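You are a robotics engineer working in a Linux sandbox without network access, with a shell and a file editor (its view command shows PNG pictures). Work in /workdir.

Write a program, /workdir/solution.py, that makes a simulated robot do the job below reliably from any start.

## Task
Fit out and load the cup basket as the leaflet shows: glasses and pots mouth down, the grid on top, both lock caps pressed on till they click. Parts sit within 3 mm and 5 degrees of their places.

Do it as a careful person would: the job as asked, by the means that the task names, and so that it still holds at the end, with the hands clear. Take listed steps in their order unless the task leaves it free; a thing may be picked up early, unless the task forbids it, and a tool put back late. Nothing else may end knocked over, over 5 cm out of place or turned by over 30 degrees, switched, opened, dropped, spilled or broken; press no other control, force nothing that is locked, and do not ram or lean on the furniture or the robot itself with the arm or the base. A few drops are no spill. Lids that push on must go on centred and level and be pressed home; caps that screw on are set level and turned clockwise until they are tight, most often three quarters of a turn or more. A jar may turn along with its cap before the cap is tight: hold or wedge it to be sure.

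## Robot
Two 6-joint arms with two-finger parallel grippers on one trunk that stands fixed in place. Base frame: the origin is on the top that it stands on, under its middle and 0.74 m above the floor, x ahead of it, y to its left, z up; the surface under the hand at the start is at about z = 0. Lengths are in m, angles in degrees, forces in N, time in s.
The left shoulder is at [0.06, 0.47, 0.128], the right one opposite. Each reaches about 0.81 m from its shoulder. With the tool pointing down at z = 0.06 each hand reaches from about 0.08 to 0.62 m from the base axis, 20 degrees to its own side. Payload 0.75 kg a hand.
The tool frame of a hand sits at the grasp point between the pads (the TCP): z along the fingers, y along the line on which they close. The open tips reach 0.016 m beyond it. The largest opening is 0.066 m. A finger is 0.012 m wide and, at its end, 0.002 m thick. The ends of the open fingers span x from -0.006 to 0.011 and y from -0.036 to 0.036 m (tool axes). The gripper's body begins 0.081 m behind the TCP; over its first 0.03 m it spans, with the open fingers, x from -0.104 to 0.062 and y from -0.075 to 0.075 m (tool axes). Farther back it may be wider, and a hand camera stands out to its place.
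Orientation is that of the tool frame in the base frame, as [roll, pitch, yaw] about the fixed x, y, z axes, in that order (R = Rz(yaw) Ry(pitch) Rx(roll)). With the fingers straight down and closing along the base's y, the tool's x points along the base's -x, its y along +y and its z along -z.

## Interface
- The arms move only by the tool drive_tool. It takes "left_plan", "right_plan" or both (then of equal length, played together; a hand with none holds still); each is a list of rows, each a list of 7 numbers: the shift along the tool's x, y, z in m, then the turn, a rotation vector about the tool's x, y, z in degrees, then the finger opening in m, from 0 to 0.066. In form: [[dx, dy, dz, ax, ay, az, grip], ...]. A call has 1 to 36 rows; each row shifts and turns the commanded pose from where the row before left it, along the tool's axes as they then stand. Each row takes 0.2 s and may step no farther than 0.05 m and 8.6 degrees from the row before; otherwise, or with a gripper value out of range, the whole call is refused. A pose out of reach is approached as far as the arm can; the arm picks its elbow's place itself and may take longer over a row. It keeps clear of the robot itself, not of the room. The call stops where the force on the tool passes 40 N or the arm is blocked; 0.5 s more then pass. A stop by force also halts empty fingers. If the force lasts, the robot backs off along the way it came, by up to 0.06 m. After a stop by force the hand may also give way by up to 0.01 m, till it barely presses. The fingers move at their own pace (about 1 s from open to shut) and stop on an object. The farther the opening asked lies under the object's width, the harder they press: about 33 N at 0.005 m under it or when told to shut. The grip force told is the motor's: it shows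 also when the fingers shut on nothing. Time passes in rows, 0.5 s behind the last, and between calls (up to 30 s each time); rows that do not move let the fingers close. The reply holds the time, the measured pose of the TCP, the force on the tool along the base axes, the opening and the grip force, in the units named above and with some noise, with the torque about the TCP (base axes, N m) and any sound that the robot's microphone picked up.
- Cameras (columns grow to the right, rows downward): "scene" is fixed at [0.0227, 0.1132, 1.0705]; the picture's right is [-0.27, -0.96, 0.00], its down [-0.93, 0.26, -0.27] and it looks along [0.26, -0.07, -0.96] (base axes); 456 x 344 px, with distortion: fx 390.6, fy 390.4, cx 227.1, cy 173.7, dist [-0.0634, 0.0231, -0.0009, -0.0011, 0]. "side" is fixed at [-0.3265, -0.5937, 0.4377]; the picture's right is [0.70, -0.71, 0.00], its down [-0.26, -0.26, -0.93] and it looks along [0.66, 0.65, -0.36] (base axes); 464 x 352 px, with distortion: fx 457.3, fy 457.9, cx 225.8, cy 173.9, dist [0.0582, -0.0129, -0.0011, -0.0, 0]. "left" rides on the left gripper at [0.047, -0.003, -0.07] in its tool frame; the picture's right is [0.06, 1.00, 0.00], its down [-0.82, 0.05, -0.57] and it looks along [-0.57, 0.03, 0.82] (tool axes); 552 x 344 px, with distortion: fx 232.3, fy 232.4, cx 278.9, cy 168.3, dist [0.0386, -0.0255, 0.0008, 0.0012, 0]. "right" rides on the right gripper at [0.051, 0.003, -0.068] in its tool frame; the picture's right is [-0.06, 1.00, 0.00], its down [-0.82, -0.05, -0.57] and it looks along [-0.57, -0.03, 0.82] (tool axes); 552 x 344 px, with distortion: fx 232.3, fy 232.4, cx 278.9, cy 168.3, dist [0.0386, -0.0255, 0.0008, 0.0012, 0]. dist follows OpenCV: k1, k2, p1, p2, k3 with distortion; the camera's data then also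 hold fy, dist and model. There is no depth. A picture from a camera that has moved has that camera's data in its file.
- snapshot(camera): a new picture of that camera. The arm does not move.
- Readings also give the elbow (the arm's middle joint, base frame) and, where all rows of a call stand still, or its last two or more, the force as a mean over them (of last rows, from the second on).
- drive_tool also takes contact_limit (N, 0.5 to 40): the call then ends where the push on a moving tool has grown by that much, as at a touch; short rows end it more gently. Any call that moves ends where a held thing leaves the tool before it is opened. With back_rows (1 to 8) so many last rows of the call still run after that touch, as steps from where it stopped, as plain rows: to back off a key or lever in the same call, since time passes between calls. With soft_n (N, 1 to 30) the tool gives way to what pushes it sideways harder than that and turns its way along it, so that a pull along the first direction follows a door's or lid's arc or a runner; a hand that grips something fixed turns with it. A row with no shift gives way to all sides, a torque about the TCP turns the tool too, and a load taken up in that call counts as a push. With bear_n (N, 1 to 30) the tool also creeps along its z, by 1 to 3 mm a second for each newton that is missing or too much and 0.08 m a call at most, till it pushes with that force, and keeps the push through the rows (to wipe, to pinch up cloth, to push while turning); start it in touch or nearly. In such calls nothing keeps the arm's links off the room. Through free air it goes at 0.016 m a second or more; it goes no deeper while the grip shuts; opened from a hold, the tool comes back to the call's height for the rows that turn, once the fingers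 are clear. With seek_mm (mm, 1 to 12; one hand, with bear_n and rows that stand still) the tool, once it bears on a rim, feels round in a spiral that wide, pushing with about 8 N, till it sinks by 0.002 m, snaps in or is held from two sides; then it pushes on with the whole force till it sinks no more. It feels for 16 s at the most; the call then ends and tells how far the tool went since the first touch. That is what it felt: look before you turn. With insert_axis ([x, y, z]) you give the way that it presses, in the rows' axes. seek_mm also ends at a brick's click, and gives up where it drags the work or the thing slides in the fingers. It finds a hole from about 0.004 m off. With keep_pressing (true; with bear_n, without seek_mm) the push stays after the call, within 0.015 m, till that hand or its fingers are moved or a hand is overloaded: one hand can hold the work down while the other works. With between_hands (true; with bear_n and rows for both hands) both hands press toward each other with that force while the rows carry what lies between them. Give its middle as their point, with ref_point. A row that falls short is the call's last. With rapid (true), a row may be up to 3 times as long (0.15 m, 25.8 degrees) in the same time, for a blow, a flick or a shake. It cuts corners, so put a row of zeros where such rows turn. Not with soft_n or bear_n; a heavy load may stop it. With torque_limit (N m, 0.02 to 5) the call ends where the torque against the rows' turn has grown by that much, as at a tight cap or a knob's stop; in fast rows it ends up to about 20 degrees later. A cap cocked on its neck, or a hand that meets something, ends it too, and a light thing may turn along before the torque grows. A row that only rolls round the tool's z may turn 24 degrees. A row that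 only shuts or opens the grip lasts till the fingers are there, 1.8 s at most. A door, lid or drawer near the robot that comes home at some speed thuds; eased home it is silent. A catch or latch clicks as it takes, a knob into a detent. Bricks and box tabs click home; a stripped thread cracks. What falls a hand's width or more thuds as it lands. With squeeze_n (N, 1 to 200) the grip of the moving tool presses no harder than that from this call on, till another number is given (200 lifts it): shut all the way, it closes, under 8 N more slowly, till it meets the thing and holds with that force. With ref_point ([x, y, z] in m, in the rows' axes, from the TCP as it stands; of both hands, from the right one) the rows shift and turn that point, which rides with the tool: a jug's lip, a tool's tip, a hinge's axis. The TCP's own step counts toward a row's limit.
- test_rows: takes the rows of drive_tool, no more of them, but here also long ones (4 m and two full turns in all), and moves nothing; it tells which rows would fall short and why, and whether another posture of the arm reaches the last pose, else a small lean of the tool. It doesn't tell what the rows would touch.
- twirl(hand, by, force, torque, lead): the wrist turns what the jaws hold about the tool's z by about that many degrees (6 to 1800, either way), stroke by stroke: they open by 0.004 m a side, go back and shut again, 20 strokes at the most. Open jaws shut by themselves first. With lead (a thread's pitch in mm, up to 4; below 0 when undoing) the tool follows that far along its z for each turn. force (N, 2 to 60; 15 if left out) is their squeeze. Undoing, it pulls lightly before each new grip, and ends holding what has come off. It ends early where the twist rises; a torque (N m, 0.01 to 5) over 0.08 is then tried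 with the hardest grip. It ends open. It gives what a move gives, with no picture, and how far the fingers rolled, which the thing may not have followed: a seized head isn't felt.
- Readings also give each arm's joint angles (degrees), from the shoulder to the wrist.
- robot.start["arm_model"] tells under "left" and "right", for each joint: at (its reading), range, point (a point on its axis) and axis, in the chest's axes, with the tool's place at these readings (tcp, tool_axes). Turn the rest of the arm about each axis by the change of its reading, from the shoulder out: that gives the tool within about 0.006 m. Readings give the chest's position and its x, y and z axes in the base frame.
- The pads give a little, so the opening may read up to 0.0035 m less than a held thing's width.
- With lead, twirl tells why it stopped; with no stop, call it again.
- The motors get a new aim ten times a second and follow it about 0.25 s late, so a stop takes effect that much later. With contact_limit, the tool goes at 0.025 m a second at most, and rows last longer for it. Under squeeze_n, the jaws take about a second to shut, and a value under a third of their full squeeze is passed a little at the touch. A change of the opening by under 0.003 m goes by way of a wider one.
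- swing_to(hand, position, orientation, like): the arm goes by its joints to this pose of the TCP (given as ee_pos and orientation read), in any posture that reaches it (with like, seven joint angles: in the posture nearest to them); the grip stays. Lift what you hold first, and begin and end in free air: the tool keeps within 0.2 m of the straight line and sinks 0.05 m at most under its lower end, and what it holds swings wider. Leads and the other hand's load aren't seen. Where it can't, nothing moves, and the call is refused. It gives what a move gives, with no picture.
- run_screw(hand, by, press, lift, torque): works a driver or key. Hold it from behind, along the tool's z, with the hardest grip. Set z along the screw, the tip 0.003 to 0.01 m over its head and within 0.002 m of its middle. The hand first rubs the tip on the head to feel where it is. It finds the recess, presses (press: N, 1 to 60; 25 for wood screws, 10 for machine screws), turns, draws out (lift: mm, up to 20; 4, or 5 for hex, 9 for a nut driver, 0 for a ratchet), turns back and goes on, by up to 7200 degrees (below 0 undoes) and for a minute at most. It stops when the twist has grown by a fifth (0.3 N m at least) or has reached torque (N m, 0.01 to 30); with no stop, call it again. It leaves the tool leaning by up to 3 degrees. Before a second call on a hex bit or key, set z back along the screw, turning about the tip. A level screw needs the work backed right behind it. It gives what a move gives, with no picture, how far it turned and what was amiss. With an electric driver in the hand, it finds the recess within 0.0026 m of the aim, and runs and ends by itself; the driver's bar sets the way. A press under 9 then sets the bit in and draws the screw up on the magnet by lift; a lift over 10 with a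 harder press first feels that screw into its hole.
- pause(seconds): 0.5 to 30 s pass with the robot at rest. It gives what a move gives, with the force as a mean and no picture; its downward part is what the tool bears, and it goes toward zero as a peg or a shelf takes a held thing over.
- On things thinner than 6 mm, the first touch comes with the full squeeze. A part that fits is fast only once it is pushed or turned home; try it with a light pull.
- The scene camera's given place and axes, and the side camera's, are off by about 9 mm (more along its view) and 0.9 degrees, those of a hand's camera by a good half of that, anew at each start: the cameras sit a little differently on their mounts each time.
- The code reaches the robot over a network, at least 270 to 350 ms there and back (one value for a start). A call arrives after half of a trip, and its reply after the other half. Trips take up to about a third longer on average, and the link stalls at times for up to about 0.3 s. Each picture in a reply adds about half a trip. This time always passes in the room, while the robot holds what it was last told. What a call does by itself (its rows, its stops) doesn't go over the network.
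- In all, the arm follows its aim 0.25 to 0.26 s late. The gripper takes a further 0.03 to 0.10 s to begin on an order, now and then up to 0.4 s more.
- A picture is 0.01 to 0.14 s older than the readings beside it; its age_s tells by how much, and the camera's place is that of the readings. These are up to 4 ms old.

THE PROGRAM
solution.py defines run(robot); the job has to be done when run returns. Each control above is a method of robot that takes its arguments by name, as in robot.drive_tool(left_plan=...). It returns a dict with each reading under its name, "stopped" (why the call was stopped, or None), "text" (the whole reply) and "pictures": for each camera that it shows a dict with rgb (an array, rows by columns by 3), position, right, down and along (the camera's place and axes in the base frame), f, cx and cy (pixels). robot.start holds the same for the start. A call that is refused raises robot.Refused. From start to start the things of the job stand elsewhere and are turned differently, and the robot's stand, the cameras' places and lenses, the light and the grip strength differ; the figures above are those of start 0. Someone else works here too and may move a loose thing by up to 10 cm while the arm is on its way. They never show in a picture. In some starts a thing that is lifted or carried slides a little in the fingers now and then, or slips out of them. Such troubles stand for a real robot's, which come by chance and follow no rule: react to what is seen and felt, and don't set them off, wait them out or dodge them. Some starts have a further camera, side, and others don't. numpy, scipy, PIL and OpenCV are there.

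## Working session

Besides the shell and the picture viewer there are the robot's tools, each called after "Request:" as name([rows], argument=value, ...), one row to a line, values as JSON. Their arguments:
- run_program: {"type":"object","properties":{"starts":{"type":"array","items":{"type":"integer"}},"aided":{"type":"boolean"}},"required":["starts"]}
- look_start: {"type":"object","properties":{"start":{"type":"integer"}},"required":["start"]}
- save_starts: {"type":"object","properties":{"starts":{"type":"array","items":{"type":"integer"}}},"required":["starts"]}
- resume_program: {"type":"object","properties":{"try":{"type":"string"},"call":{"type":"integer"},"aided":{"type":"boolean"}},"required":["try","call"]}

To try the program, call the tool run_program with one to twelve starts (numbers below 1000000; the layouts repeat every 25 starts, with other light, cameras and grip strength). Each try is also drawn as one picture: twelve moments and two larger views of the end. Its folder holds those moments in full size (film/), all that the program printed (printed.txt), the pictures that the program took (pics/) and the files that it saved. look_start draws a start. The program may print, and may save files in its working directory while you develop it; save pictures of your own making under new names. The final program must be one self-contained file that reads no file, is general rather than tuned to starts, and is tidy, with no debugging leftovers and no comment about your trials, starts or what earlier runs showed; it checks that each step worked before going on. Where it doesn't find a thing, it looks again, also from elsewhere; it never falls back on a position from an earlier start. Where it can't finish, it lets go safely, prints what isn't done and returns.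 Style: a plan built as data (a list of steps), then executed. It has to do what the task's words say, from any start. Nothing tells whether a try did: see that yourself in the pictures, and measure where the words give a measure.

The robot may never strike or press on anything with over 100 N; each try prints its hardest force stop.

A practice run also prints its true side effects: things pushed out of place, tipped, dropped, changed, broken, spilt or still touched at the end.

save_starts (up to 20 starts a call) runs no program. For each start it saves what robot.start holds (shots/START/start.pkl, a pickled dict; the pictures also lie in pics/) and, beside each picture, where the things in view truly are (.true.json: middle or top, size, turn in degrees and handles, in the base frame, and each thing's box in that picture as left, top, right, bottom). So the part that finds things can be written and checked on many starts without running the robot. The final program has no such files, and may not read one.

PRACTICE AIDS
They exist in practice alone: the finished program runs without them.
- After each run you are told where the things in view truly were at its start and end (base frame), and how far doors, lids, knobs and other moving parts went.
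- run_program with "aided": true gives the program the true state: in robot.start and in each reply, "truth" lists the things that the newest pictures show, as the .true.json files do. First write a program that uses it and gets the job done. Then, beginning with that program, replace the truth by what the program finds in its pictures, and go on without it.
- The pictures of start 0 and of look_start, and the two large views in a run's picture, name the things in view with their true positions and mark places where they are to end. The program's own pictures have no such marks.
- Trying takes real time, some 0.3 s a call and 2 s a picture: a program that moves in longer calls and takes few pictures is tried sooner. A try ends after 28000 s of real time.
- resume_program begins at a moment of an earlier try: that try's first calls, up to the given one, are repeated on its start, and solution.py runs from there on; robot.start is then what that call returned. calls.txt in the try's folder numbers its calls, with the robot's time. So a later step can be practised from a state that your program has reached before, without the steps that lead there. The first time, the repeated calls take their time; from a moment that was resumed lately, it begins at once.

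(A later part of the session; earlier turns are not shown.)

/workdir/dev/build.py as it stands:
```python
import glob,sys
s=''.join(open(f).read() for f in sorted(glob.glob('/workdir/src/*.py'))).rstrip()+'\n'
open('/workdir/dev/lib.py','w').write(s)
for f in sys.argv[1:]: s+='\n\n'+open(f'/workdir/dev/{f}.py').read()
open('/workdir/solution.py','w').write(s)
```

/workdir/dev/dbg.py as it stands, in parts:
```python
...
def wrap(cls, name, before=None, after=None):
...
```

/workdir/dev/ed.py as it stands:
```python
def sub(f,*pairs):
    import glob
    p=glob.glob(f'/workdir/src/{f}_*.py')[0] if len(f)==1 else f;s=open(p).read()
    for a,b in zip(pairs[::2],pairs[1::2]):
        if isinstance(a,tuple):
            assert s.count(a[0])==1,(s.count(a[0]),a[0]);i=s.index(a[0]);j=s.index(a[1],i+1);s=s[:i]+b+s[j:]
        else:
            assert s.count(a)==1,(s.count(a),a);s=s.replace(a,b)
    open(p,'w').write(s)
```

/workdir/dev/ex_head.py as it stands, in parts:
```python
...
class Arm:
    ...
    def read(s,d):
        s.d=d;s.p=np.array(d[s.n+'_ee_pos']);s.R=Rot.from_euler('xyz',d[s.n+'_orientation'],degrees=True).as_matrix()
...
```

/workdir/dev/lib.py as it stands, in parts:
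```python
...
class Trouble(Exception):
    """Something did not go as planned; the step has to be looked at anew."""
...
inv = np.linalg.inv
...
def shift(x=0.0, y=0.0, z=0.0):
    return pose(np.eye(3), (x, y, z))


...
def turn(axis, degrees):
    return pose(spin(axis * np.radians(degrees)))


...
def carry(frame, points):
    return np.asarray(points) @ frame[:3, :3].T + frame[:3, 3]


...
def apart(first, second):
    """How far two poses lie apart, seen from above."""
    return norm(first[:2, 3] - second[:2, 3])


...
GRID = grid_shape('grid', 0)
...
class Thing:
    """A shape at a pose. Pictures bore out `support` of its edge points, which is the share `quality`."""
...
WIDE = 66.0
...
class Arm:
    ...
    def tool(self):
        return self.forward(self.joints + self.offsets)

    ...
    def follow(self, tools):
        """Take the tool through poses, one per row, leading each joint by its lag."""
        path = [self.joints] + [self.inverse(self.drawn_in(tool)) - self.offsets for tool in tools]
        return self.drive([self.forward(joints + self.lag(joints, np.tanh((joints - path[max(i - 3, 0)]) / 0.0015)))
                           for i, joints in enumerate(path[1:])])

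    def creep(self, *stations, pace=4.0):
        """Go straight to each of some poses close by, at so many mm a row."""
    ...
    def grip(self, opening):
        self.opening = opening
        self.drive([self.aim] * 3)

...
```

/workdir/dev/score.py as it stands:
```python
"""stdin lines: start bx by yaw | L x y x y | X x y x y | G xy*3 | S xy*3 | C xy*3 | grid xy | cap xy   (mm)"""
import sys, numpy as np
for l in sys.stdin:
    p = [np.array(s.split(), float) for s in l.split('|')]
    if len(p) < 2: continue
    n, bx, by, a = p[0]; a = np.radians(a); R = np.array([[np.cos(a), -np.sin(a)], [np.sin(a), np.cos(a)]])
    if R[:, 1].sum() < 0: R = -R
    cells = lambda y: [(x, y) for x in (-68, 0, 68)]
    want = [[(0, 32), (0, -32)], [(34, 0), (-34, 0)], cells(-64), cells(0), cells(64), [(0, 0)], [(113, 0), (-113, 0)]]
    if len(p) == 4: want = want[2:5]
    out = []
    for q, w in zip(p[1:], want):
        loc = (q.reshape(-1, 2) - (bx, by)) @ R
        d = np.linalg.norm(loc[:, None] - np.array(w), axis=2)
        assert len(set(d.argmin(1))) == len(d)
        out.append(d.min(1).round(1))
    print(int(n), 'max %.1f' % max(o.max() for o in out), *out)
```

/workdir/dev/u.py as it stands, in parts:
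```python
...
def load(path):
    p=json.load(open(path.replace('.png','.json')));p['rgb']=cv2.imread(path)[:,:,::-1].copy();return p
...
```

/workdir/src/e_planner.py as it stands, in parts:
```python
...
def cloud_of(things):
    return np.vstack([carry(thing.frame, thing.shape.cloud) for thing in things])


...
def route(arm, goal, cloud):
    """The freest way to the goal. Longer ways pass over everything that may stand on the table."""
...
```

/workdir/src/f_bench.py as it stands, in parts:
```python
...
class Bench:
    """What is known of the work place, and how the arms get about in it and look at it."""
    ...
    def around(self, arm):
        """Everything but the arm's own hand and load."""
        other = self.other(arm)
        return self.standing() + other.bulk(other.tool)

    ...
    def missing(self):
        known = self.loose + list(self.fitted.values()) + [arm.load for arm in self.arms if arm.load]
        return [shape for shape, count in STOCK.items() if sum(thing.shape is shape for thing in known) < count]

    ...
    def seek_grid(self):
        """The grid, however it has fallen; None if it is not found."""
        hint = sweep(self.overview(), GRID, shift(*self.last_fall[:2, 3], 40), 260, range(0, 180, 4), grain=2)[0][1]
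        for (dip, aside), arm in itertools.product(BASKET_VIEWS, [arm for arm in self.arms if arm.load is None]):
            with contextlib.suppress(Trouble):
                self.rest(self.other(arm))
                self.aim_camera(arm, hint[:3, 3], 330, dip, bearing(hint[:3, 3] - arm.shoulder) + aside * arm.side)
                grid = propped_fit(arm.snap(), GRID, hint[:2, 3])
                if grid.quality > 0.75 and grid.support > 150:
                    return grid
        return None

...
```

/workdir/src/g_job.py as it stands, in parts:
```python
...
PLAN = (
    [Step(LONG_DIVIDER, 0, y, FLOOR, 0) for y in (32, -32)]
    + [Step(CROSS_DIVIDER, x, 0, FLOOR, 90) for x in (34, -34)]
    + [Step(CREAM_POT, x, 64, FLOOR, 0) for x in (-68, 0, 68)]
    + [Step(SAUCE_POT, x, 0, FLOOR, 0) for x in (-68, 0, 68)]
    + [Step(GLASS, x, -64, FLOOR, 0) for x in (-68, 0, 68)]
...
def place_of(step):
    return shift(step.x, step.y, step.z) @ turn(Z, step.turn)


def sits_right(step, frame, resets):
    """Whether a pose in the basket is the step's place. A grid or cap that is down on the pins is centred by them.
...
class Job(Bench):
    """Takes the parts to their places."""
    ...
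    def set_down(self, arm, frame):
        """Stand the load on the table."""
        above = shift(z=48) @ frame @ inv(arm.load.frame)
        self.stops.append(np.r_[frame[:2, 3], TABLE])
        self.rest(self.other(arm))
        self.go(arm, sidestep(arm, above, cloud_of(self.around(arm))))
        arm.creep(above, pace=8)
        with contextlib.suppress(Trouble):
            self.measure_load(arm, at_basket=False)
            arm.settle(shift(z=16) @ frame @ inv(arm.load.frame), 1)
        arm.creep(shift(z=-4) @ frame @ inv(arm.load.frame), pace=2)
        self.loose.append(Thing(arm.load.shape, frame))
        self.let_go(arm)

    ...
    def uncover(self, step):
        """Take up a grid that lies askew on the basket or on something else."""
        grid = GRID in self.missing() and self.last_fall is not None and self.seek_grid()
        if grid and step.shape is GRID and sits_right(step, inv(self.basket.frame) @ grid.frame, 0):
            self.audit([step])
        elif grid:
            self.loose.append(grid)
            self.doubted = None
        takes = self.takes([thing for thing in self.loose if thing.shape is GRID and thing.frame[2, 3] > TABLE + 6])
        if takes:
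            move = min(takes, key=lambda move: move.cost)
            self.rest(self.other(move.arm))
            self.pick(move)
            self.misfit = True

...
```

```bash
cd /workdir && cat > /tmp/e5.py <<'EOF'
from ed import sub
sub('f',
'''shift(*self.last_fall[:2, 3], 40), 260, range(0, 180, 4), grain=2)[0][1]''', '''shift(300, 0, 40), 400, range(0, 180, 4), grain=2)[0][1]''',
'''The grid, however it has fallen; None''', '''The grid, however it lies; None''')
sub('g',
'''        grid = GRID in self.missing() and self.last_fall is not None and self.seek_grid()
        if grid and step.shape is GRID and sits_right(''',
'''        grid = step.shape is GRID and GRID in self.missing() and self.seek_grid()
        if grid and sits_right(''')
EOF
./py /tmp/e5.py
cat > dev/t10.py <<'EOF'
ATTEMPTS = 40
_init = Job.__init__
def _i(job, robot):
    _init(job, robot); job.fitted = {s: Thing(s.shape, place_of(s)) for s in PLAN[:13]}
Job.__init__ = _i
_cont = Bench.contents
Bench.contents = lambda s, f=None: _cont(s, f) if s.basket else []
_put = Job.put; _todo = [0.62, 0.72, 0.85, 1.0]
def _p(job, arm, place):
    if arm.load.shape is GRID and _todo:
        rng = np.random.default_rng(int(job.home[0] * 100) + len(_todo))
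        tools = route(arm, job.basket.frame @ place @ shift(z=70) @ inv(arm.load.frame), cloud_of(job.around(arm)))
        d = np.array([apart(t, tools[-1]) for t in tools]); s = _todo.pop(0); want = (1 - s) * 480 * rng.uniform(.85, 1.15)
        arm.follow(tools[:int(np.argmax(d <= want + .1)) + 1])
        arm.creep(shift(z=-35) @ tools[-1] if s == 1 else arm.tool @ turn(Y, rng.uniform(-8, 8)))
        arm.grip(WIDE); log('DROP', carry(inv(job.basket.frame), arm.tool[:3, 3])); raise Trouble('test drop')
    _put(job, arm, place)
Job.put = _p
wrap(globals(), 'propped_fit', after=lambda r, sh, shape, spot: log('PROPPED', sh.n, spot, _xy(r.frame), '%.2f' % r.quality, r.support))
EOF
python3 dev/build.py dbg t10; for r in 043_start130:765 040_start127:801 040_start134:907 040_start141:847 040_start125:834; do awk -v t=${r#*:} -v r=$r '$2+0<=t+0.4{l=$0} END{print r, l}' runs/${r%:*}/calls.txt; done
```

```text
043_start130:765 460 765.4 s drive_tool
040_start127:801 471 801.1 s snapshot
040_start134:907 541 907.0 s snapshot
040_start141:847 505 847.4 s snapshot
040_start125:834 517 834.1 s snapshot
```

Request:
resume_program(try="043_start130", call=460, aided=true)

```text
start 130: the program ran to its end; ended at 766 s after 0 calls; force stops 0; side effects: none; picture: runs/046_start130/film.png
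truly, at the start (base frame, m): 
truly, at the end (base frame, m): cup basket middle [0.298, 0.021, 0.048], turned -92.0 degrees; long divider middle [0.33, 0.02, 0.03], turned 88.0 degrees; cross divider middle [0.298, -0.013, 0.03], turned 178.0 degrees; long divider middle [0.266, 0.022, 0.03], turned 88.0 degrees; cross divider middle [0.3, 0.055, 0.03], turned 178.0 degrees; shot glass middle [0.236, 0.092, 0.038], turned 55.0 degrees; shot glass middle [0.234, 0.024, 0.038], turned 83.0 degrees; shot glass middle [0.232, -0.044, 0.038], turned -2.0 degrees; sauce pot middle [0.3, 0.089, 0.035], turned 58.0 degrees; sauce pot middle [0.296, -0.046, 0.035], turned -97.0 degrees; sauce pot middle [0.298, 0.022, 0.035], turned 97.0 degrees; cream pot middle [0.362, 0.021, 0.036], turned 98.0 degrees; cream pot middle [0.364, 0.087, 0.036], turned 69.0 degrees; cream pot middle [0.36, -0.048, 0.036], turned 126.0 degrees; cover grid middle [0.168, 0.298, 0.017], turned 172.0 degrees; lock cap middle [0.454, -0.102, 0.011], turned 113.0 degrees
765 rm(robot, name, self.arms) for name in ('left', 'right')]
                  ~~~^^^^^^^^^^^^^^^^^^^^^^^^
  File "solution.py", line 754, in __init__
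    self.mount = self.told_mount = inv(self.tool) @ Shot.told_frame(start['pictures'][name])
                                                                    ~~~~~~~~~~~~~~~~~^^^^^^
KeyError: 'left'

765 end t=765 cpu=1 shots=0
```

```bash
cd /workdir && python3 - <<'EOF'
s=open('dev/t10.py').read()
s=s.replace("    _init(job, robot); job","    robot.start.update({k: v for k, v in robot.pause(seconds=0.5).items()})\n    robot.start['pictures'] = {n: robot.snapshot(camera=n)['pictures'][n] for n in ('left', 'right')}\n    _init(job, robot); job")
open('dev/t10.py','w').write(s)
EOF
python3 dev/build.py dbg t10
```

```text
(no output)
```

Request:
resume_program(try="043_start130", call=460, aided=true)

```text
start 130: the program ran to its end; ended at 1571 s after 400 calls; force stops 3, the hardest at 48 N; side effects: none; picture: runs/047_start130/film.png
truly, at the start (base frame, m): 
truly, at the end (base frame, m): cup basket middle [0.298, 0.021, 0.048], turned -92.0 degrees; long divider middle [0.33, 0.02, 0.03], turned 88.0 degrees; cross divider middle [0.297, -0.013, 0.03], turned 178.0 degrees; long divider middle [0.266, 0.022, 0.03], turned 88.0 degrees; cross divider middle [0.3, 0.055, 0.03], turned 178.0 degrees; shot glass middle [0.236, 0.092, 0.038], turned 55.0 degrees; shot glass middle [0.234, 0.024, 0.038], turned 83.0 degrees; shot glass middle [0.232, -0.044, 0.038], turned -2.0 degrees; sauce pot middle [0.3, 0.089, 0.035], turned 58.0 degrees; sauce pot middle [0.295, -0.047, 0.035], turned -97.0 degrees; sauce pot middle [0.298, 0.022, 0.035], turned 97.0 degrees; cream pot middle [0.362, 0.021, 0.036], turned 98.0 degrees; cream pot middle [0.364, 0.087, 0.036], turned 69.0 degrees; cream pot middle [0.36, -0.049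, 0.036], turned 126.0 degrees; cover grid middle [0.298, 0.021, 0.091], turned 88.0 degrees; lock cap middle [0.294, -0.092, 0.091], turned 144.0 degrees
901 Trouble: test drop.
953 Trouble: the left arm stopped: stopped in row 10 (left hand): the force on the tool passed its limit
976 Trouble: the left arm stopped: stopped in row 10 (left hand): the force on the tool passed its limit
1061 Trouble: test drop.
1174 Trouble: test drop.
1303 Trouble: test drop.
1368 Trouble: the left arm stopped: stopped in row 1 (left hand): the force on the tool passed its limit 
1571 end t=1571 cpu=74 shots=115
```

```bash
cd /workdir && grep "DROP\|PROPPED\|pick\|RELAY\|TROUBLE\|STOP left" runs/047_start130/log.txt | cut -c1-230; awk '($1>=915 && $1<=1000) || ($1>=1320 && $1<=1380)' runs/047_start130/log.txt | grep -v "track_mesh\|sight_b\|STOP r" | cut -c1-170
```

```text
 876   pick left grid [174.1 299.3   3.1  -8.3   0.6] lean 0 at [ 0.  0. 17.] cost 7.9
 901 DROP [-190.3  -35.6  158.6]
 901 TROUBLE test drop
 911 PROPPED 36 [280.3 196.8] [272.8 200.   60.9 156.6  27. ] 0.99 457
 911   pick left grid [272.8 200.   60.9 -23.4  27. ] lean 20 at [ 0.  0. 17.] cost 4.6
 942 RELAY left [174.1 299.3   3.1]
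 953 STOP left stopped in row 10 (left hand): the force on the tool passed its limit at 40 N (the readings are from after the stop); the commanded pose is now the measured one [203.5 271.4  91.3 167.3 165.7] [ 5.2 -3.2 -0.1] 14.6
 953 TROUBLE the left arm stopped: stopped in row 10 (left hand): the force on the tool passed its limit at 40 N (the readings are from after the stop); the commanded pose is now the measured one
 965 RELAY left [174.1 299.3   3.1]
 976 STOP left stopped in row 10 (left hand): the force on the tool passed its limit at 40 N (the readings are from after the stop); the commanded pose is now the measured one [204.4 272.7  91.5 167.7 165.8] [ 5.  -4.8  0.8] 14.5
 976 TROUBLE the left arm stopped: stopped in row 10 (left hand): the force on the tool passed its limit at 40 N (the readings are from after the stop); the commanded pose is now the measured one
 988 RELAY left [174.1 299.3   3.1]
 998 TROUBLE the grid is not made out in the fingers
1032   pick left grid [174.1 299.3   3.1  -8.3   0.6] lean 10 at [ 0.  0. 17.] cost 8.4
1061 DROP [-129.   -29.7  169.8]
1061 TROUBLE test drop
1071 PROPPED 50 [280.3 164. ] [272.4 164.8  69.  131.   32. ] 0.99 443
1071   pick left grid [272.4 164.8  69.  -49.   32. ] lean 20 at [ 0.  0. 17.] cost 3.5
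1101 RELAY left [174.1 299.3   3.1]
1145   pick left grid [174.1 299.3   3.1  -8.3   0.6] lean 10 at [ 0.  0. 17.] cost 9.4
1174 DROP [-71.4  -2.9 162.3]
1174 TROUBLE test drop
1185 PROPPED 62 [306.6  98.4] [302.4  95.   86.2  60.3  12.7] 0.95 441
1185   pick left grid [ 302.4   95.    86.2 -119.7   12.7] lean 20 at [ 0.  0. 17.] cost 6.8
1219 RELAY left [174.1 299.3   3.1]
1234 TROUBLE the grid is not made out in the fingers
1271   pick left grid [174.1 299.3   3.1  -8.3   0.6] lean 20 at [ 0.  0. 17.] cost 10.4
1303 DROP [ -7.    0.3 132. ]
1303 TROUBLE test drop
1315 PROPPED 74 [306.6  19.7] [302.   20.3  86.1  89.    4.3] 0.97 421
1315   pick left grid [302.   20.3  86.1 -91.    4.3] lean 10 at [ 0.  0. 17.] cost 4.3
1347 RELAY left [174.1 299.3   3.1]
1363 TROUBLE something is in the way of the left hand
1368 STOP left stopped in row 1 (left hand): the force on the tool passed its limit at 48 N (the readings are from after the stop); the commanded pose is now the measured one [173.7 302.5  25.8 168.  170.1] [-0.5  0.4  3.4] 21.3
1368 TROUBLE the left arm stopped: stopped in row 1 (left hand): the force on the tool passed its limit at 48 N (the readings are from after the stop); the commanded pose is now the measured one
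1396   pick left grid [174.1 299.3   3.1 171.7   0.6] lean 20 at [ 0.  0. 17.] cost 10.8
1455   pick left lock cap [151.6  -3.7  -1.5  -0.    0.2] lean 0 at [ 0.  0. 11.] cost 15.4
1506   pick right lock cap [ 458.5 -100.6    1.8   60.     0.1] lean 10 at [ 0.  0. 11.] cost 16.1
 924     presence grid 0.88
 927      creep left [-1.1  0.1 -1.4 -0.3 -0.4  2.4] F [ 0.4 -0.4  2.6] trim [ 0. -0.  0. -0. -0.  0.]
 927    settle left [-1.1  0.1 -1.4 -0.3 -0.4  2.4] F [ 0.4 -0.4  2.6]
 927     fit#183 grasp grid[37] 314/318 grid[38] 232/233 [-0.  -0.1 -0.1 -1.9  1.4  0.3]
 927     fit#184 grasp grid[38] 233/233 [-0.  -0.1 -0.  -0.   0.2 -0.3]
 927     presence grid 0.88
 928      creep left [-0.9  0.1 -0.7 -2.1 -0.2  1.5] F [-0.3  0.7  0.2] trim [ 0. -0.  0. -0. -0.  0.]
 928    settle left [-0.9  0.1 -0.7 -2.1 -0.2  1.5] F [-0.3  0.7  0.2]
 931      creep left [-0.6 -0.4 -0.9 -2.7 -2.2  1.4] F [ 0.1 -1.   0.8] trim [ 0. -0.  0. -0. -0.  0.]
 931    settle left [-0.6 -0.4 -0.9 -2.7 -2.2  1.4] F [ 0.1 -1.   0.8]
 933    grip left 0 13.3 F [0.5 1.5 6.1]
 934      creep left [-1.2  0.2 -0.4 -2.7  0.9 -4.8] F [-0.4 -0.9 -4.5] trim [ 0. -0.  0. -0. -0.  0.]
 934    go left [330.  431.9 227.9] [-8. 95. 96.  0. 89. -8.]
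 938    go right [259.8 -64.4 273.4] [64. 67. 55.  0. 91. -0.]
 942 STEP grid (0, 0, 73.5, 0) cpu 27
 942 RELAY left [174.1 299.3   3.1]
 942    go right [ 280.  -431.7  227.9] [ 10. 104. 104.   0.  91.  10.]
 946    go left [250.6 268.1  76.5] [-40.  75. 107. -10.  76. -28.]
 953 STOP left stopped in row 10 (left hand): the force on the tool passed its limit at 40 N (the readings are from after the stop); the commanded pose is now the measure
 953 TROUBLE the left arm stopped: stopped in row 10 (left hand): the force on the tool passed its limit at 40 N (the readings are from after the stop); the commanded pos
 955      creep left [-0.7  2.5 -3.7 18.8 17.2 22.4] F [-2.3  2.1 -2.5] trim [ 0. -0.  0. -0. -0.  0.]
 957      creep left [-2.1  1.1 -3.2 19.7 24.6 21.7] F [ 0.1 -0.3 -4.1] trim [ 0. -0.  0. -0. -0.  0.]
 957    go left [330.  431.9 227.9] [-8. 95. 96.  0. 89. -8.]
 961    go right [260.3 -64.1 273.3] [64. 66. 55.  0. 91. -0.]
 965 STEP grid (0, 0, 73.5, 0) cpu 27
 965 RELAY left [174.1 299.3   3.1]
 965    go right [ 280.  -431.7  227.9] [ 10. 104. 104.   0.  91.  10.]
 969    go left [250.6 268.1  76.5] [-40.  75. 107. -10.  76. -28.]
 976 STOP left stopped in row 10 (left hand): the force on the tool passed its limit at 40 N (the readings are from after the stop); the commanded pose is now the measure
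 976 TROUBLE the left arm stopped: stopped in row 10 (left hand): the force on the tool passed its limit at 40 N (the readings are from after the stop); the commanded pos
 978      creep left [-2.3  3.  -3.1 18.3 17.6 17.2] F [-1.6  2.3 -2. ] trim [ 0. -0.  0. -0. -0.  0.]
 980      creep left [-1.5  1.5 -3.9 19.5 16.3 14.1] F [ 0.9 -0.6 -4.1] trim [ 0. -0.  0. -0. -0.  0.]
 980    go left [330.  431.9 227.9] [-8. 95. 96.  0. 89. -8.]
 984    go right [260.4 -64.1 273.3] [64. 66. 55.  0. 91. -0.]
 988 STEP grid (0, 0, 73.5, 0) cpu 28
 988 RELAY left [174.1 299.3   3.1]
 988    go right [ 280.  -431.7  227.9] [ 10. 104. 104.   0.  91.  10.]
 992    go left [250.6 268.1  76.5] [-40.  75. 107. -10.  76. -28.]
 998      creep left [ 23.6 -21.3  12.8 -91.9 -92.3 -28.8] F [ 22.9 -31.3   7.7] trim [ 0. -0.  0. -0. -0.  0.]
 998     fit#194 found_near grid[42] 18/146 [ -1.    0.4  -0.4  -2.5 -36.7  -7. ]
 998     fit#195 found_near grid[42] 29/158 [ 1.2  0.2  0.4 -8.3 13.5  0.4]
 998     fit#196 found_near grid[42] 17/207 [ -0.9  -0.6   1.2   3.8 -14.9  10.5]
 998     fit#197 found_near grid[42] 20/220 [-0.7  0.3 -0.5  0.8 15.1  6.4]
 998     fit#198 found_near grid[42] 18/161 [  0.4  -0.2  -0.2  -1.3 -13.6   2.4]
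 998     fit#199 found_near grid[42] 32/158 [ 1.2  0.1 -0.7 -1.1 32.7  3.4]
 998     fit#200 found_near grid[42] 15/155 [ 0.1 -0.1  1.8  2.6  9.1 -0.8]
 998     fit#201 found_near grid[42] 20/171 [ -0.3   0.3  -0.7   5.5 -13.2 -13. ]
 998     fit#202 found_near grid[42] 17/153 [ -0.7  -0.1   0.6 -12.6  31.1   4.3]
 998     fit#203 found_near grid[42] 20/158 [ 0.2 -0.3  0.1  8.8 -9.8  9.4]
 998 TROUBLE the grid is not made out in the fingers
1327     presence grid 0.87
1330      creep left [-0.2  0.3 -0.4  3.1 -1.2  0.7] F [ 0.3 -0.1  1.4] trim [ 0. -0.  0. -0.  0.  0.]
1330    settle left [-0.2  0.3 -0.4  3.1 -1.2  0.7] F [ 0.3 -0.1  1.4]
1330     fit#559 grasp grid[75] 313/319 grid[76] 174/207 [-0.2  0.  -0.4  1.  -0.6  0.2]
1330     fit#560 grasp grid[76] 201/204 [-0.5  0.   0.  -0.2 -0.2  2. ]
1330     presence grid 0.86
1332      creep left [-0.2  1.2  0.6 -3.7  1.6 -2.2] F [ 3.6 -6.4  0.7] trim [ 0. -0.  0. -0.  0.  0.]
1332    settle left [-0.2  1.2  0.6 -3.7  1.6 -2.2] F [ 3.6 -6.4  0.7]
1334      creep left [ 0.1  1.2  0.2 -3.1  1.7 -6. ] F [1.  0.  1.6] trim [ 0. -0.  0. -0.  0.  0.]
1335      creep left [0.9 0.1 2.2 0.5 1.7 2.4] F [ 2.8 -4.7 -1.7] trim [-0.2  0.7  0.9 -1.3 -0.1  2.5]
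1335    settle left [0.9 0.1 2.2 0.5 1.7 2.4] F [ 2.8 -4.7 -1.7]
1337    grip left 0 13.3 F [ 1.3 -3.6 -0.2]
1339      creep left [ 0.2  0.6 -3.1 -2.4  6.7 -0.6] F [ 0.2 -1.3 -3.9] trim [-0.2  0.7  0.9 -1.3 -0.1  2.5]
1339    go left [330.  431.9 227.9] [-8. 95. 96.  0. 89. -8.]
1343    go right [259.4 -65.2 273.5] [64. 67. 55.  0. 91. -0.]
1347 STEP grid (0, 0, 73.5, 0) cpu 67
1347 RELAY left [174.1 299.3   3.1]
1347    go right [ 280.  -431.7  227.9] [ 10. 104. 104.   0.  91.  10.]
1351    go left [244.7 268.9  76.5] [-53.  91. 123.  10.  51. -51.]
1357      creep left [ 11.6 -13.5  10.1 -62.2 -33.8  47.6] F [ 12.  -17.8   0.6] trim [-0.  0.  0. -0. -0.  0.]
1357     fit#564 found_near grid[78] 145/145 [ 0.7  0.   0.3 -8.9 -6.6 43. ]
1357     fit#565 found_near grid[78] 145/145 [ 2.2  0.   0.3 -8.3 13.3 43. ]
1361      creep left [ 10.7 -15.7  10.3 -62.4 -31.2  60. ] F [ 11.5 -19.6   4.4] trim [-0.  0.  0. -0. -0.  0.]
1363      creep left [ 10.6 -14.7   9.5 -58.9 -31.   60.6] F [ 16.5 -24.5   1.7] trim [-1.1 -2.  11.4 -0.9  7.9 12. ]
1363 TROUBLE something is in the way of the left hand
1367      creep left [-0.5  0.9  2.7  0.4 -1.7 -7.5] F [-3.9  5.2 25.2] trim [-1.1 -2.  11.4 -0.9  7.9 12. ]
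1368 STOP left stopped in row 1 (left hand): the force on the tool passed its limit at 48 N (the readings are from after the stop); the commanded pose is now the measured
1368 TROUBLE the left arm stopped: stopped in row 1 (left hand): the force on the tool passed its limit at 48 N (the readings are from after the stop); the commanded pose
1373      creep left [  1.4   1.7   2.2 -11.1   1.9   2. ] F [-0.7  0.3 -2.7] trim [-1.1 -2.  11.4 -0.9  7.9 12. ]
1375    grip left 66.0 66.0 F [-1.1  0.3 -2.8]
1375    go left [259.4 105.1 272.5] [-61.  74.  65.  -0.  88.   1.]
1379 STEP grid (0, 0, 73.5, 0) cpu 68
1379    go left [261.  102.1 213.6] [-61.  79.  84.  -0.  66.   1.]
```

View /workdir/runs/047_start130/film.png

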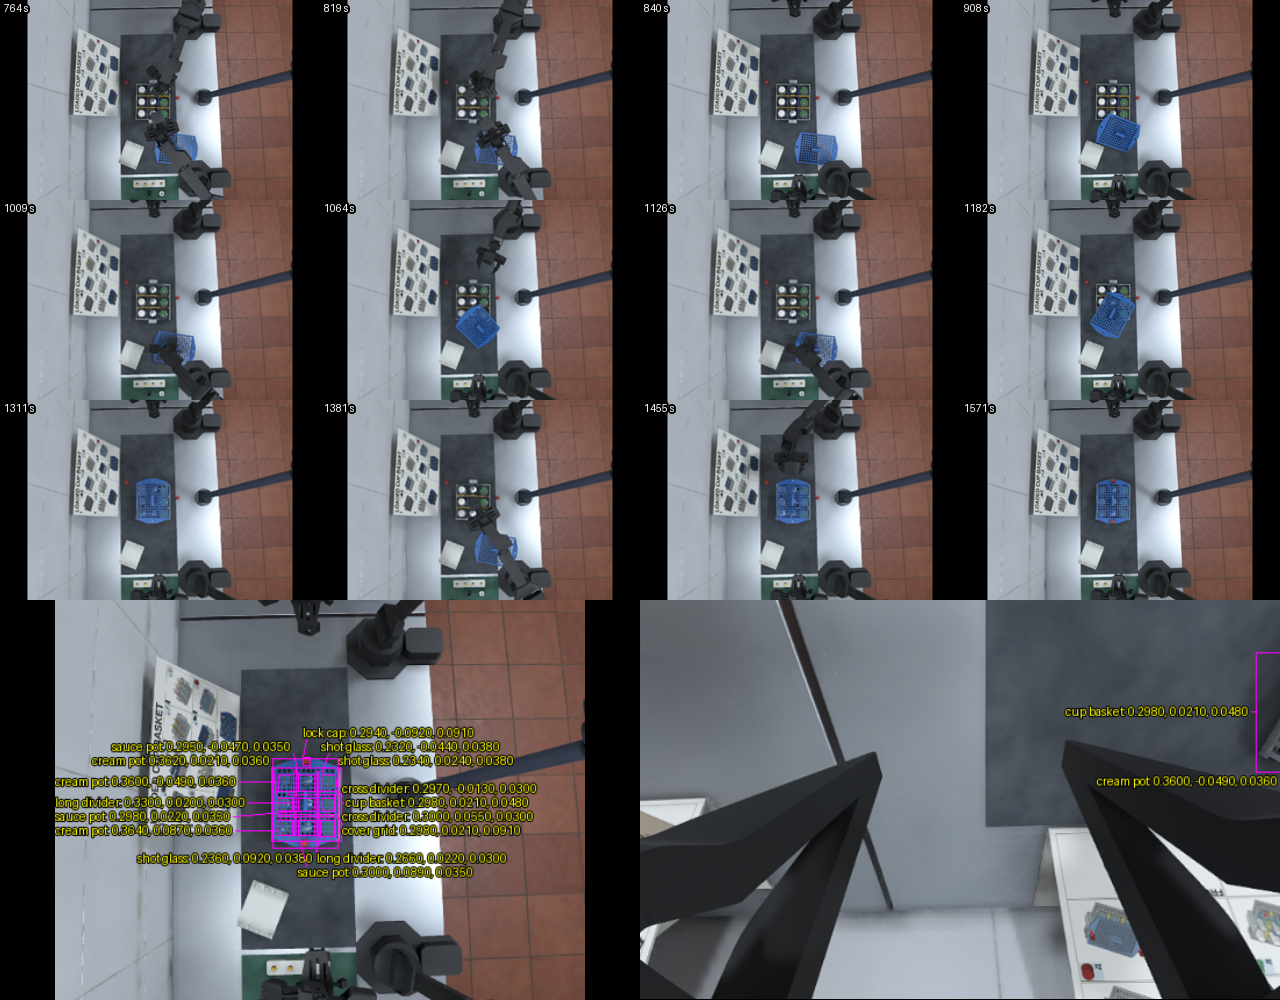

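```bash
cd /workdir && cat > /tmp/e6.py <<'EOF'
from ed import sub
sub('g',
'''        above = shift(z=48) @ frame @ inv(arm.load.frame)
''', '''        above = shift(z=26 if arm.load.shape is GRID else 50) @ frame @ inv(arm.load.frame)
''')
EOF
./py /tmp/e6.py; python3 dev/build.py dbg t10; for f in runs/04[0-7]*/log.txt runs/037*/log.txt; do awk -v f=$f '/pick left grid/{p=1} p&&/grip left 0/{p=2;n=0;next} p==2&&/creep/{n++; if(n==2) print f,$0} p==2&&/ go /{p=0}' $f; done | cut -c1-110 | head -30
```

```text
runs/040_start125/log.txt  872      creep left [-0.1 -1.4 -0.5 -0.3 -2.4  2.6] F [-3.6  0.4 -2.1] trim [-0.2 -
runs/040_start128/log.txt 1006      creep left [ 1.   0.2  1.8  9.  -5.9 -2.7] F [-1.8  2.  -2.9] trim [ 0.9 -
runs/040_start131/log.txt 1030      creep left [-0.9  0.9 -1.1  2.2  5.3 -0.1] F [-0.3  3.8 -1.3] trim [-0.6 -
runs/040_start132/log.txt  981      creep left [ 0.8 -0.1  0.1 -0.5 -0.1  5.4] F [-2.3  2.9 -0.8] trim [-0.2 -
runs/040_start134/log.txt  943      creep left [ 0.7  1.   2.5 10.7 -8.8 -3. ] F [-2.   0.9 -2.5] trim [ 0.4  
runs/040_start141/log.txt  884      creep left [ 0.5 -0.4 -0.2 -2.1  0.9  1.1] F [-1.8  2.  -2.1] trim [-0.9 -
runs/040_start143/log.txt  960      creep left [-1.4  2.  -2.6  0.6  2.3 -1. ] F [-1.4  3.5 -2.7] trim [ 0.6  
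runs/043_start126/log.txt 1090      creep left [-1.7 -0.8 -1.6 -0.6  6.4  3. ] F [-1.3  3.  -1. ] trim [ 0.5  
runs/043_start130/log.txt  805      creep left [-0.3  0.   0.   1.5 -0.7 -0.4] F [-3.   2.1 -2.6] trim [-1.4  
runs/044_start126/log.txt  168      creep left [-0.7 -1.6 -1.9  0.9 -5.2  1.7] F [-0.8  2.8 -2.1] trim [ 0.4  
runs/044_start129/log.txt  140      creep left [-0.6  0.1  0.1  1.3 -0.1 -0.9] F [-3.5  1.5 -1.6] trim [0. 0. 
runs/044_start130/log.txt  150      creep left [-1.  -1.1 -1.2 -5.6  1.1 -2. ] F [-1.6  3.1 -1.6] trim [-0.  -
runs/044_start131/log.txt  157      creep left [-1.   2.3 -2.4  0.7  4.2  0.2] F [ 0.4  3.1 -1.6] trim [-0.2  
runs/044_start141/log.txt  181      creep left [-0.7  0.6 -1.1  0.7  2.1 -0.6] F [-2.2  2.6 -1.5] trim [-0.2 -
runs/045_start126/log.txt  163      creep left [-0.6 -0.9 -1.8 -4.2 -0.9  0.2] F [-0.8  4.1 -2. ] trim [ 0.6 -
runs/045_start129/log.txt  136      creep left [ 0.3 -0.6  0.2 -2.9  2.7  0.8] F [-2.9  1.3 -1.6] trim [ 1.1 -
runs/045_start129/log.txt  228      creep left [-1.9 -0.1 -0.5  0.7  3.2  0.8] F [-2.6  2.1 -0.7] trim [ 0.5  
runs/045_start130/log.txt  138      creep left [-0.4  0.8 -0.7 -0.2 -1.9  3.2] F [-2.2  2.1 -1.5] trim [-0.4 -
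runs/045_start131/log.txt  176      creep left [-0.7  1.4 -1.1  0.6  0.8 -5.2] F [ 0.2  3.5 -2.2] trim [ 0.5 -
runs/045_start138/log.txt  282      creep left [-1.1 -0.6 -0.5 -0.1  0.4  2.1] F [-2.7  1.  -1.8] trim [ 1.9  
runs/045_start138/log.txt  373      creep left [-1.  -0.1 -0.6  1.6  4.6 -1. ] F [-3.4  0.7 -1.3] trim [ 1.   
runs/045_start141/log.txt  140      creep left [-0.2  0.8 -0.3 -2.1  0.6 -2.5] F [-0.1  2.8 -2. ] trim [-1.4  
runs/047_start130/log.txt  895      creep left [-0.2 -1.2 -0.5 -0.5  1.1 -0.4] F [-2.5  2.7 -2.6] trim [ 0.4 -
runs/047_start130/log.txt 1055      creep left [-0.7  0.4 -1.9  4.  -0.7  0.3] F [-2.   2.4 -2. ] trim [-1.4 -
runs/047_start130/log.txt 1167      creep left [ 0.6  0.4 -1.   2.1 -0.3 -6.2] F [-2.6  2.7 -1.8] trim [-0.1 -
runs/047_start130/log.txt 1292      creep left [ 0.5  0.  -0.5  1.4  3.4 -1.3] F [-2.3  1.3 -1.8] trim [ 0.1 -
runs/047_start130/log.txt 1419      creep left [ 1.5  0.5 -0.8  0.7 -0.8 -2.1] F [-2.5  1.9 -1.9] trim [-0.1 -
runs/037_start104/log.txt  810      creep left [-0.9 -0.1  0.1  0.  -3.3 -8. ] F [-3.2  1.4 -1.9] trim [-0.6  
runs/037_start110/log.txt  758      creep left [ 0.1  0.3 -0.7 -2.8  1.3  2.5] F [-2.4  2.8 -2.8] trim [ 0.3 -
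runs/037_start113/log.txt 1038      creep left [-1.  -1.8 -1.6 -1.4  5.2  3.8] F [-2.4  1.1 -2.1] trim [-0.  -
```

Request:
resume_program(try="043_start130", call=460, aided=true)

```text
start 130: the program ran to its end; ended at 1395 s after 311 calls; force stops 0; side effects: none; picture: runs/048_start130/film.png
truly, at the start (base frame, m): 
truly, at the end (base frame, m): cup basket middle [0.298, 0.021, 0.048], turned -92.0 degrees; long divider middle [0.33, 0.02, 0.03], turned 88.0 degrees; cross divider middle [0.297, -0.013, 0.03], turned 178.0 degrees; long divider middle [0.266, 0.022, 0.03], turned 88.0 degrees; cross divider middle [0.299, 0.055, 0.03], turned 178.0 degrees; shot glass middle [0.236, 0.091, 0.038], turned 56.0 degrees; shot glass middle [0.233, 0.024, 0.038], turned 83.0 degrees; shot glass middle [0.232, -0.044, 0.038], turned -2.0 degrees; sauce pot middle [0.3, 0.089, 0.035], turned 58.0 degrees; sauce pot middle [0.295, -0.046, 0.035], turned -97.0 degrees; sauce pot middle [0.298, 0.022, 0.035], turned 97.0 degrees; cream pot middle [0.362, 0.021, 0.036], turned 98.0 degrees; cream pot middle [0.364, 0.087, 0.036], turned 69.0 degrees; cream pot middle [0.36, -0.049, 0.036], turned 125.0 degrees; cover grid middle [0.298, 0.021, 0.091], turned 88.0 degrees; lock cap middle [0.294, -0.092, 0.091], turned 21.0 degrees
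904 Trouble: test drop.
1013 Trouble: test drop.
1126 Trouble: test drop.
1246 Trouble: test drop.
1394 end t=1394 cpu=69 shots=97
```

Request:
resume_program(try="040_start141", call=505, aided=true)

```text
start 141: the program ran to its end; ended at 1853 s after 492 calls; force stops 0; side effects: none; picture: runs/049_start141/film.png
truly, at the start (base frame, m): 
truly, at the end (base frame, m): cup basket middle [0.365, 0.056, 0.048], turned 8.0 degrees; long divider middle [0.361, 0.088, 0.03], turned 8.0 degrees; cross divider middle [0.399, 0.061, 0.03], turned -82.0 degrees; long divider middle [0.37, 0.024, 0.03], turned 8.0 degrees; cross divider middle [0.331, 0.051, 0.03], turned -81.0 degrees; shot glass middle [0.441, 0.003, 0.038], turned 37.0 degrees; shot glass middle [0.308, -0.017, 0.038], turned -130.0 degrees; shot glass middle [0.375, -0.007, 0.038], turned -170.0 degrees; sauce pot middle [0.366, 0.056, 0.035], turned 144.0 degrees; sauce pot middle [0.431, 0.067, 0.035], turned 15.0 degrees; sauce pot middle [0.299, 0.046, 0.035], turned 106.0 degrees; cream pot middle [0.288, 0.11, 0.036], turned 153.0 degrees; cream pot middle [0.423, 0.129, 0.036], turned 150.0 degrees; cream pot middle [0.357, 0.12, 0.036], turned 147.0 degrees; cover grid middle [0.365, 0.057, 0.091], turned 8.0 degrees; lock cap middle [0.253, 0.04, 0.091], turned 21.0 degrees
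944 Trouble: a shot glass does not sit right.
1038 Trouble: test drop.
1116 Trouble: a shot glass does not sit right.
1181 Trouble: a shot glass does not sit right.
1279 Trouble: test drop.
1394 Trouble: test drop.
1469 Trouble: a shot glass does not sit right.
1585 Trouble: test drop.
1853 end t=1853 cpu=109 shots=162
```

Request:
resume_program(try="040_start127", call=471, aided=true)

```text
start 127: the program ran to its end; ended at 1399 s after 297 calls; force stops 0; side effects: none; picture: runs/050_start127/film.png
truly, at the start (base frame, m): 
truly, at the end (base frame, m): cup basket middle [0.377, -0.001, 0.048], turned -92.0 degrees; long divider middle [0.409, -0.002, 0.03], turned -92.0 degrees; cross divider middle [0.376, -0.035, 0.03], turned -2.0 degrees; long divider middle [0.345, 0.0, 0.03], turned -92.0 degrees; cross divider middle [0.379, 0.033, 0.03], turned -2.0 degrees; shot glass middle [0.315, 0.07, 0.038], turned 102.0 degrees; shot glass middle [0.313, 0.002, 0.038], turned 74.0 degrees; shot glass middle [0.31, -0.066, 0.038], turned 145.0 degrees; sauce pot middle [0.379, 0.068, 0.035], turned 70.0 degrees; sauce pot middle [0.376, 0.0, 0.035], turned 85.0 degrees; sauce pot middle [0.375, -0.068, 0.035], turned -108.0 degrees; cream pot middle [0.438, -0.071, 0.036], turned 38.0 degrees; cream pot middle [0.444, 0.065, 0.036], turned 78.0 degrees; cream pot middle [0.44, -0.003, 0.036], turned 132.0 degrees; cover grid middle [0.376, -0.001, 0.091], turned -92.0 degrees; lock cap middle [0.372, -0.113, 0.091], turned -96.0 degrees
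934 Trouble: test drop.
1039 Trouble: test drop.
1077 Trouble: the left arm stopped: stopped in row 14 (left hand): the held thing left the tool; the comm
1178 Trouble: the left arm stopped: stopped in row 9 (left hand): the held thing left the tool; the comma
1253 Trouble: test drop.
1399 end t=1399 cpu=81 shots=95
```

```bash
cd /workdir && cp -r src dev/src_v9; echo "141 365 56 8|441 3 308 -17 375 -7|366 56 431 67 299 46|288 110 423 129 357 120
127 377 -1 -92|315 70 313 2 310 -66|379 68 376 0 375 -68|438 -71 444 65 440 -3" | python3 dev/score.py; grep "DROP\|PROPPED\|pick\|RELAY\|TROUBLE\|STOP left" runs/050_start127/log.txt | sed 's/the commanded pose is now the measured one//' | cut -c1-170; grep "CHECK shot\|DROP\|PROPPED" runs/049_start141/log.txt | cut -c1-100
```

```text
141 max 2.0 [0.9 1.4 1.2] [1.  2.  1.4] [0.8 0.5 1.1]
127 max 1.4 [0.9 0.8 1. ] [1.1 1.4 1. ] [0.6 0.7 1. ]
 909   pick left grid [246.8 268.4   2.7 -13.6   0.3] lean 20 at [ 0.  0. 17.] cost 10.4
 934 DROP [-135.1  -73.3  177.1]
 934 TROUBLE test drop
 944 PROPPED 35 [288.3 169.8] [286.5 158.3  51.4 132.6  23.8] 0.99 454
 944   pick left grid [286.5 158.3  51.4 -47.4  23.8] lean 20 at [ 0.  0. 17.] cost 4.8
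 976 RELAY left [246.8 268.4   2.7]
1016   pick left grid [246.8 268.4   2.7 -13.6   0.3] lean 10 at [ 0.  0. 17.] cost 10.5
1039 DROP [-113.3  -50.6  184.8]
1039 TROUBLE test drop
1050 PROPPED 47 [329.3 140.5] [325.3 129.9  65.6 130.2  30. ] 0.99 490
1050   pick left grid [325.3 129.9  65.6 -49.8  30. ] lean 20 at [ 0.  0. 17.] cost 5.1
1077 STOP left stopped in row 14 (left hand): the held thing left the tool;  [353.5 364.9 225.2 167.5 177. ] [-2.8  0.1 -1. ] 0.0
1077 TROUBLE the left arm stopped: stopped in row 14 (left hand): the held thing left the tool; 
1086 PROPPED 51 [364.4 380.5] [360.9 384.   21.1 173.   11.3] 0.96 439
1086   pick left grid [360.9 384.   21.1  -7.   11.3] lean 0 at [ 0.  0. 17.] cost 6.4
1118 RELAY left [246.8 268.4   2.7]
1158   pick left grid [246.8 268.4   2.7 -13.6   0.3] lean 20 at [ 0.  0. 17.] cost 11.4
1178 STOP left stopped in row 9 (left hand): the held thing left the tool;  [274.6 236.2 139.5 178.7 162.5] [ 3.9 -3.3 -1. ] 0.0
1178 TROUBLE the left arm stopped: stopped in row 9 (left hand): the held thing left the tool; 
1192 PROPPED 63 [259.  263.5] [251.4 261.7   2.1 166.2   0.2] 0.96 436
1225   pick left grid [251.4 261.7   2.1 -13.8   0.2] lean 10 at [ 0.  0. 17.] cost 11.6
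1253 DROP [ -6.1   0.7 134.4]
1253 TROUBLE test drop
1266 PROPPED 72 [370.3   5.9] [371.9  -0.4  76.3  87.3   0.2] 0.96 453
1296   pick left lock cap [197.1  92.4  -0.3 -90.    0.1] lean 0 at [ 0.  0. 11.] cost 14.1
1345   pick right lock cap [138.  -94.   -1.5  75.    0.2] lean 0 at [ 0.  0. 11.] cost 13.0
 944   CHECK shot glass [ 0.5  1.9 -2.2 -4.4  7.6 -0.4] False
 944   CHECK shot glass [  1.1   0.7   0.6   7.5 -13.    0.1] True
 944   CHECK shot glass [  0.6   0.8   0.1  15.  -17.6   0.4] True
 994   CHECK shot glass [ 1.1 -0.2  1.2 -2.4 -4.7  2.8] True
1000   CHECK shot glass [  1.1   0.5   0.9   0.3 -13.3   0.2] True
1000   CHECK shot glass [ -0.1   0.4   0.4   9.8 -10.2   0.3] True
1000   CHECK shot glass [-0.4  0.   1.  -2.9 29.4  0. ] True
1038 DROP [-125.1   98.3  216.2]
1049 PROPPED 48 [207.7 165.3] [201.7 164.   40.4   7.9  17.3] 0.98 443
1116   CHECK shot glass [  1.    0.4   0.5  -2.4 -10.6  -0.6] True
1116   CHECK shot glass [  0.5   0.1   0.1   1.8 -14.    0.1] True
1116   CHECK shot glass [ 1.1  2.2 -2.7 -6.7  3.4 -0.7] False
1175   CHECK shot glass [-1.1  0.8  0.8 -0.9 -6.1  1.3] True
1181   CHECK shot glass [  1.1   0.9   0.6   9.6 -10.7  -0. ] True
1181   CHECK shot glass [  1.5  -0.5  -0.1  -6.5 -30.    0.4] True
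1181   CHECK shot glass [-0.8  2.9 -2.6 -9.3  4.9 -0.8] False
1229   CHECK shot glass [ 0.8  0.9  1.1  1.1 -3.6  1.1] True
1234   CHECK shot glass [ 0.6  0.3  0.7 -4.5 -4.9 -0.1] True
1234   CHECK shot glass [  0.7   0.1   0.4   4.1 -24.9   0.5] True
1234   CHECK shot glass [-0.3  2.1  1.2 18.5 21.3 -0.1] True
1279 DROP [-98.1  85.2 171.8]
1291 PROPPED 86 [246.5 140.9] [241.7 140.5  52.9  88.5  23.8] 1.00 423
1357   CHECK shot glass [  1.2   0.5   0.6  -1.  -13.8  -0.2] True
1357   CHECK shot glass [  0.7   0.1   0.1   3.3 -14.7  -0.7] True
1357   CHECK shot glass [ 0.6  2.1 -0.6 -0.3  9.6 -1.1] True
1394 DROP [-11.7  57.2 179.2]
1404 PROPPED 98 [343.7 155.5] [339.2 160.5  50.2   3.6  30.8] 1.00 448
1469   CHECK shot glass [  1.2   0.6   0.5   2.5 -14.1  -0.6] True
1469   CHECK shot glass [  0.8   0.5   0.1   8.7 -20.5   0. ] True
1469   CHECK shot glass [  0.9   2.9  -2.7 -15.    6.5  -0.4] False
1528   CHECK shot glass [ 0.8  0.1  1.2 -1.2 -3.3  1.5] True
1534   CHECK shot glass [  1.3   1.2   0.5   9.6 -17.3  -0.2] True
1534   CHECK shot glass [  1.2  -0.3   0.2  -6.2 -21.9   0.4] True
1534   CHECK shot glass [-0.6  0.7  1.4 10.3 23.2  0.2] True
1585 DROP [ -7.6   0.6 130.8]
1600 PROPPED 125 [372.9  58.3] [359.2  56.1  85.5   9.3   4.5] 0.97 429
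1664   CHECK shot glass [  1.1   0.4   0.5  -1.2 -12.9  -0.4] True
1664   CHECK shot glass [  1.3   0.    0.1   1.6 -28.4   0.1] True
1664   CHECK shot glass [ 1.2  1.4 -1.1 -3.3 -5.  -0.4] True
```

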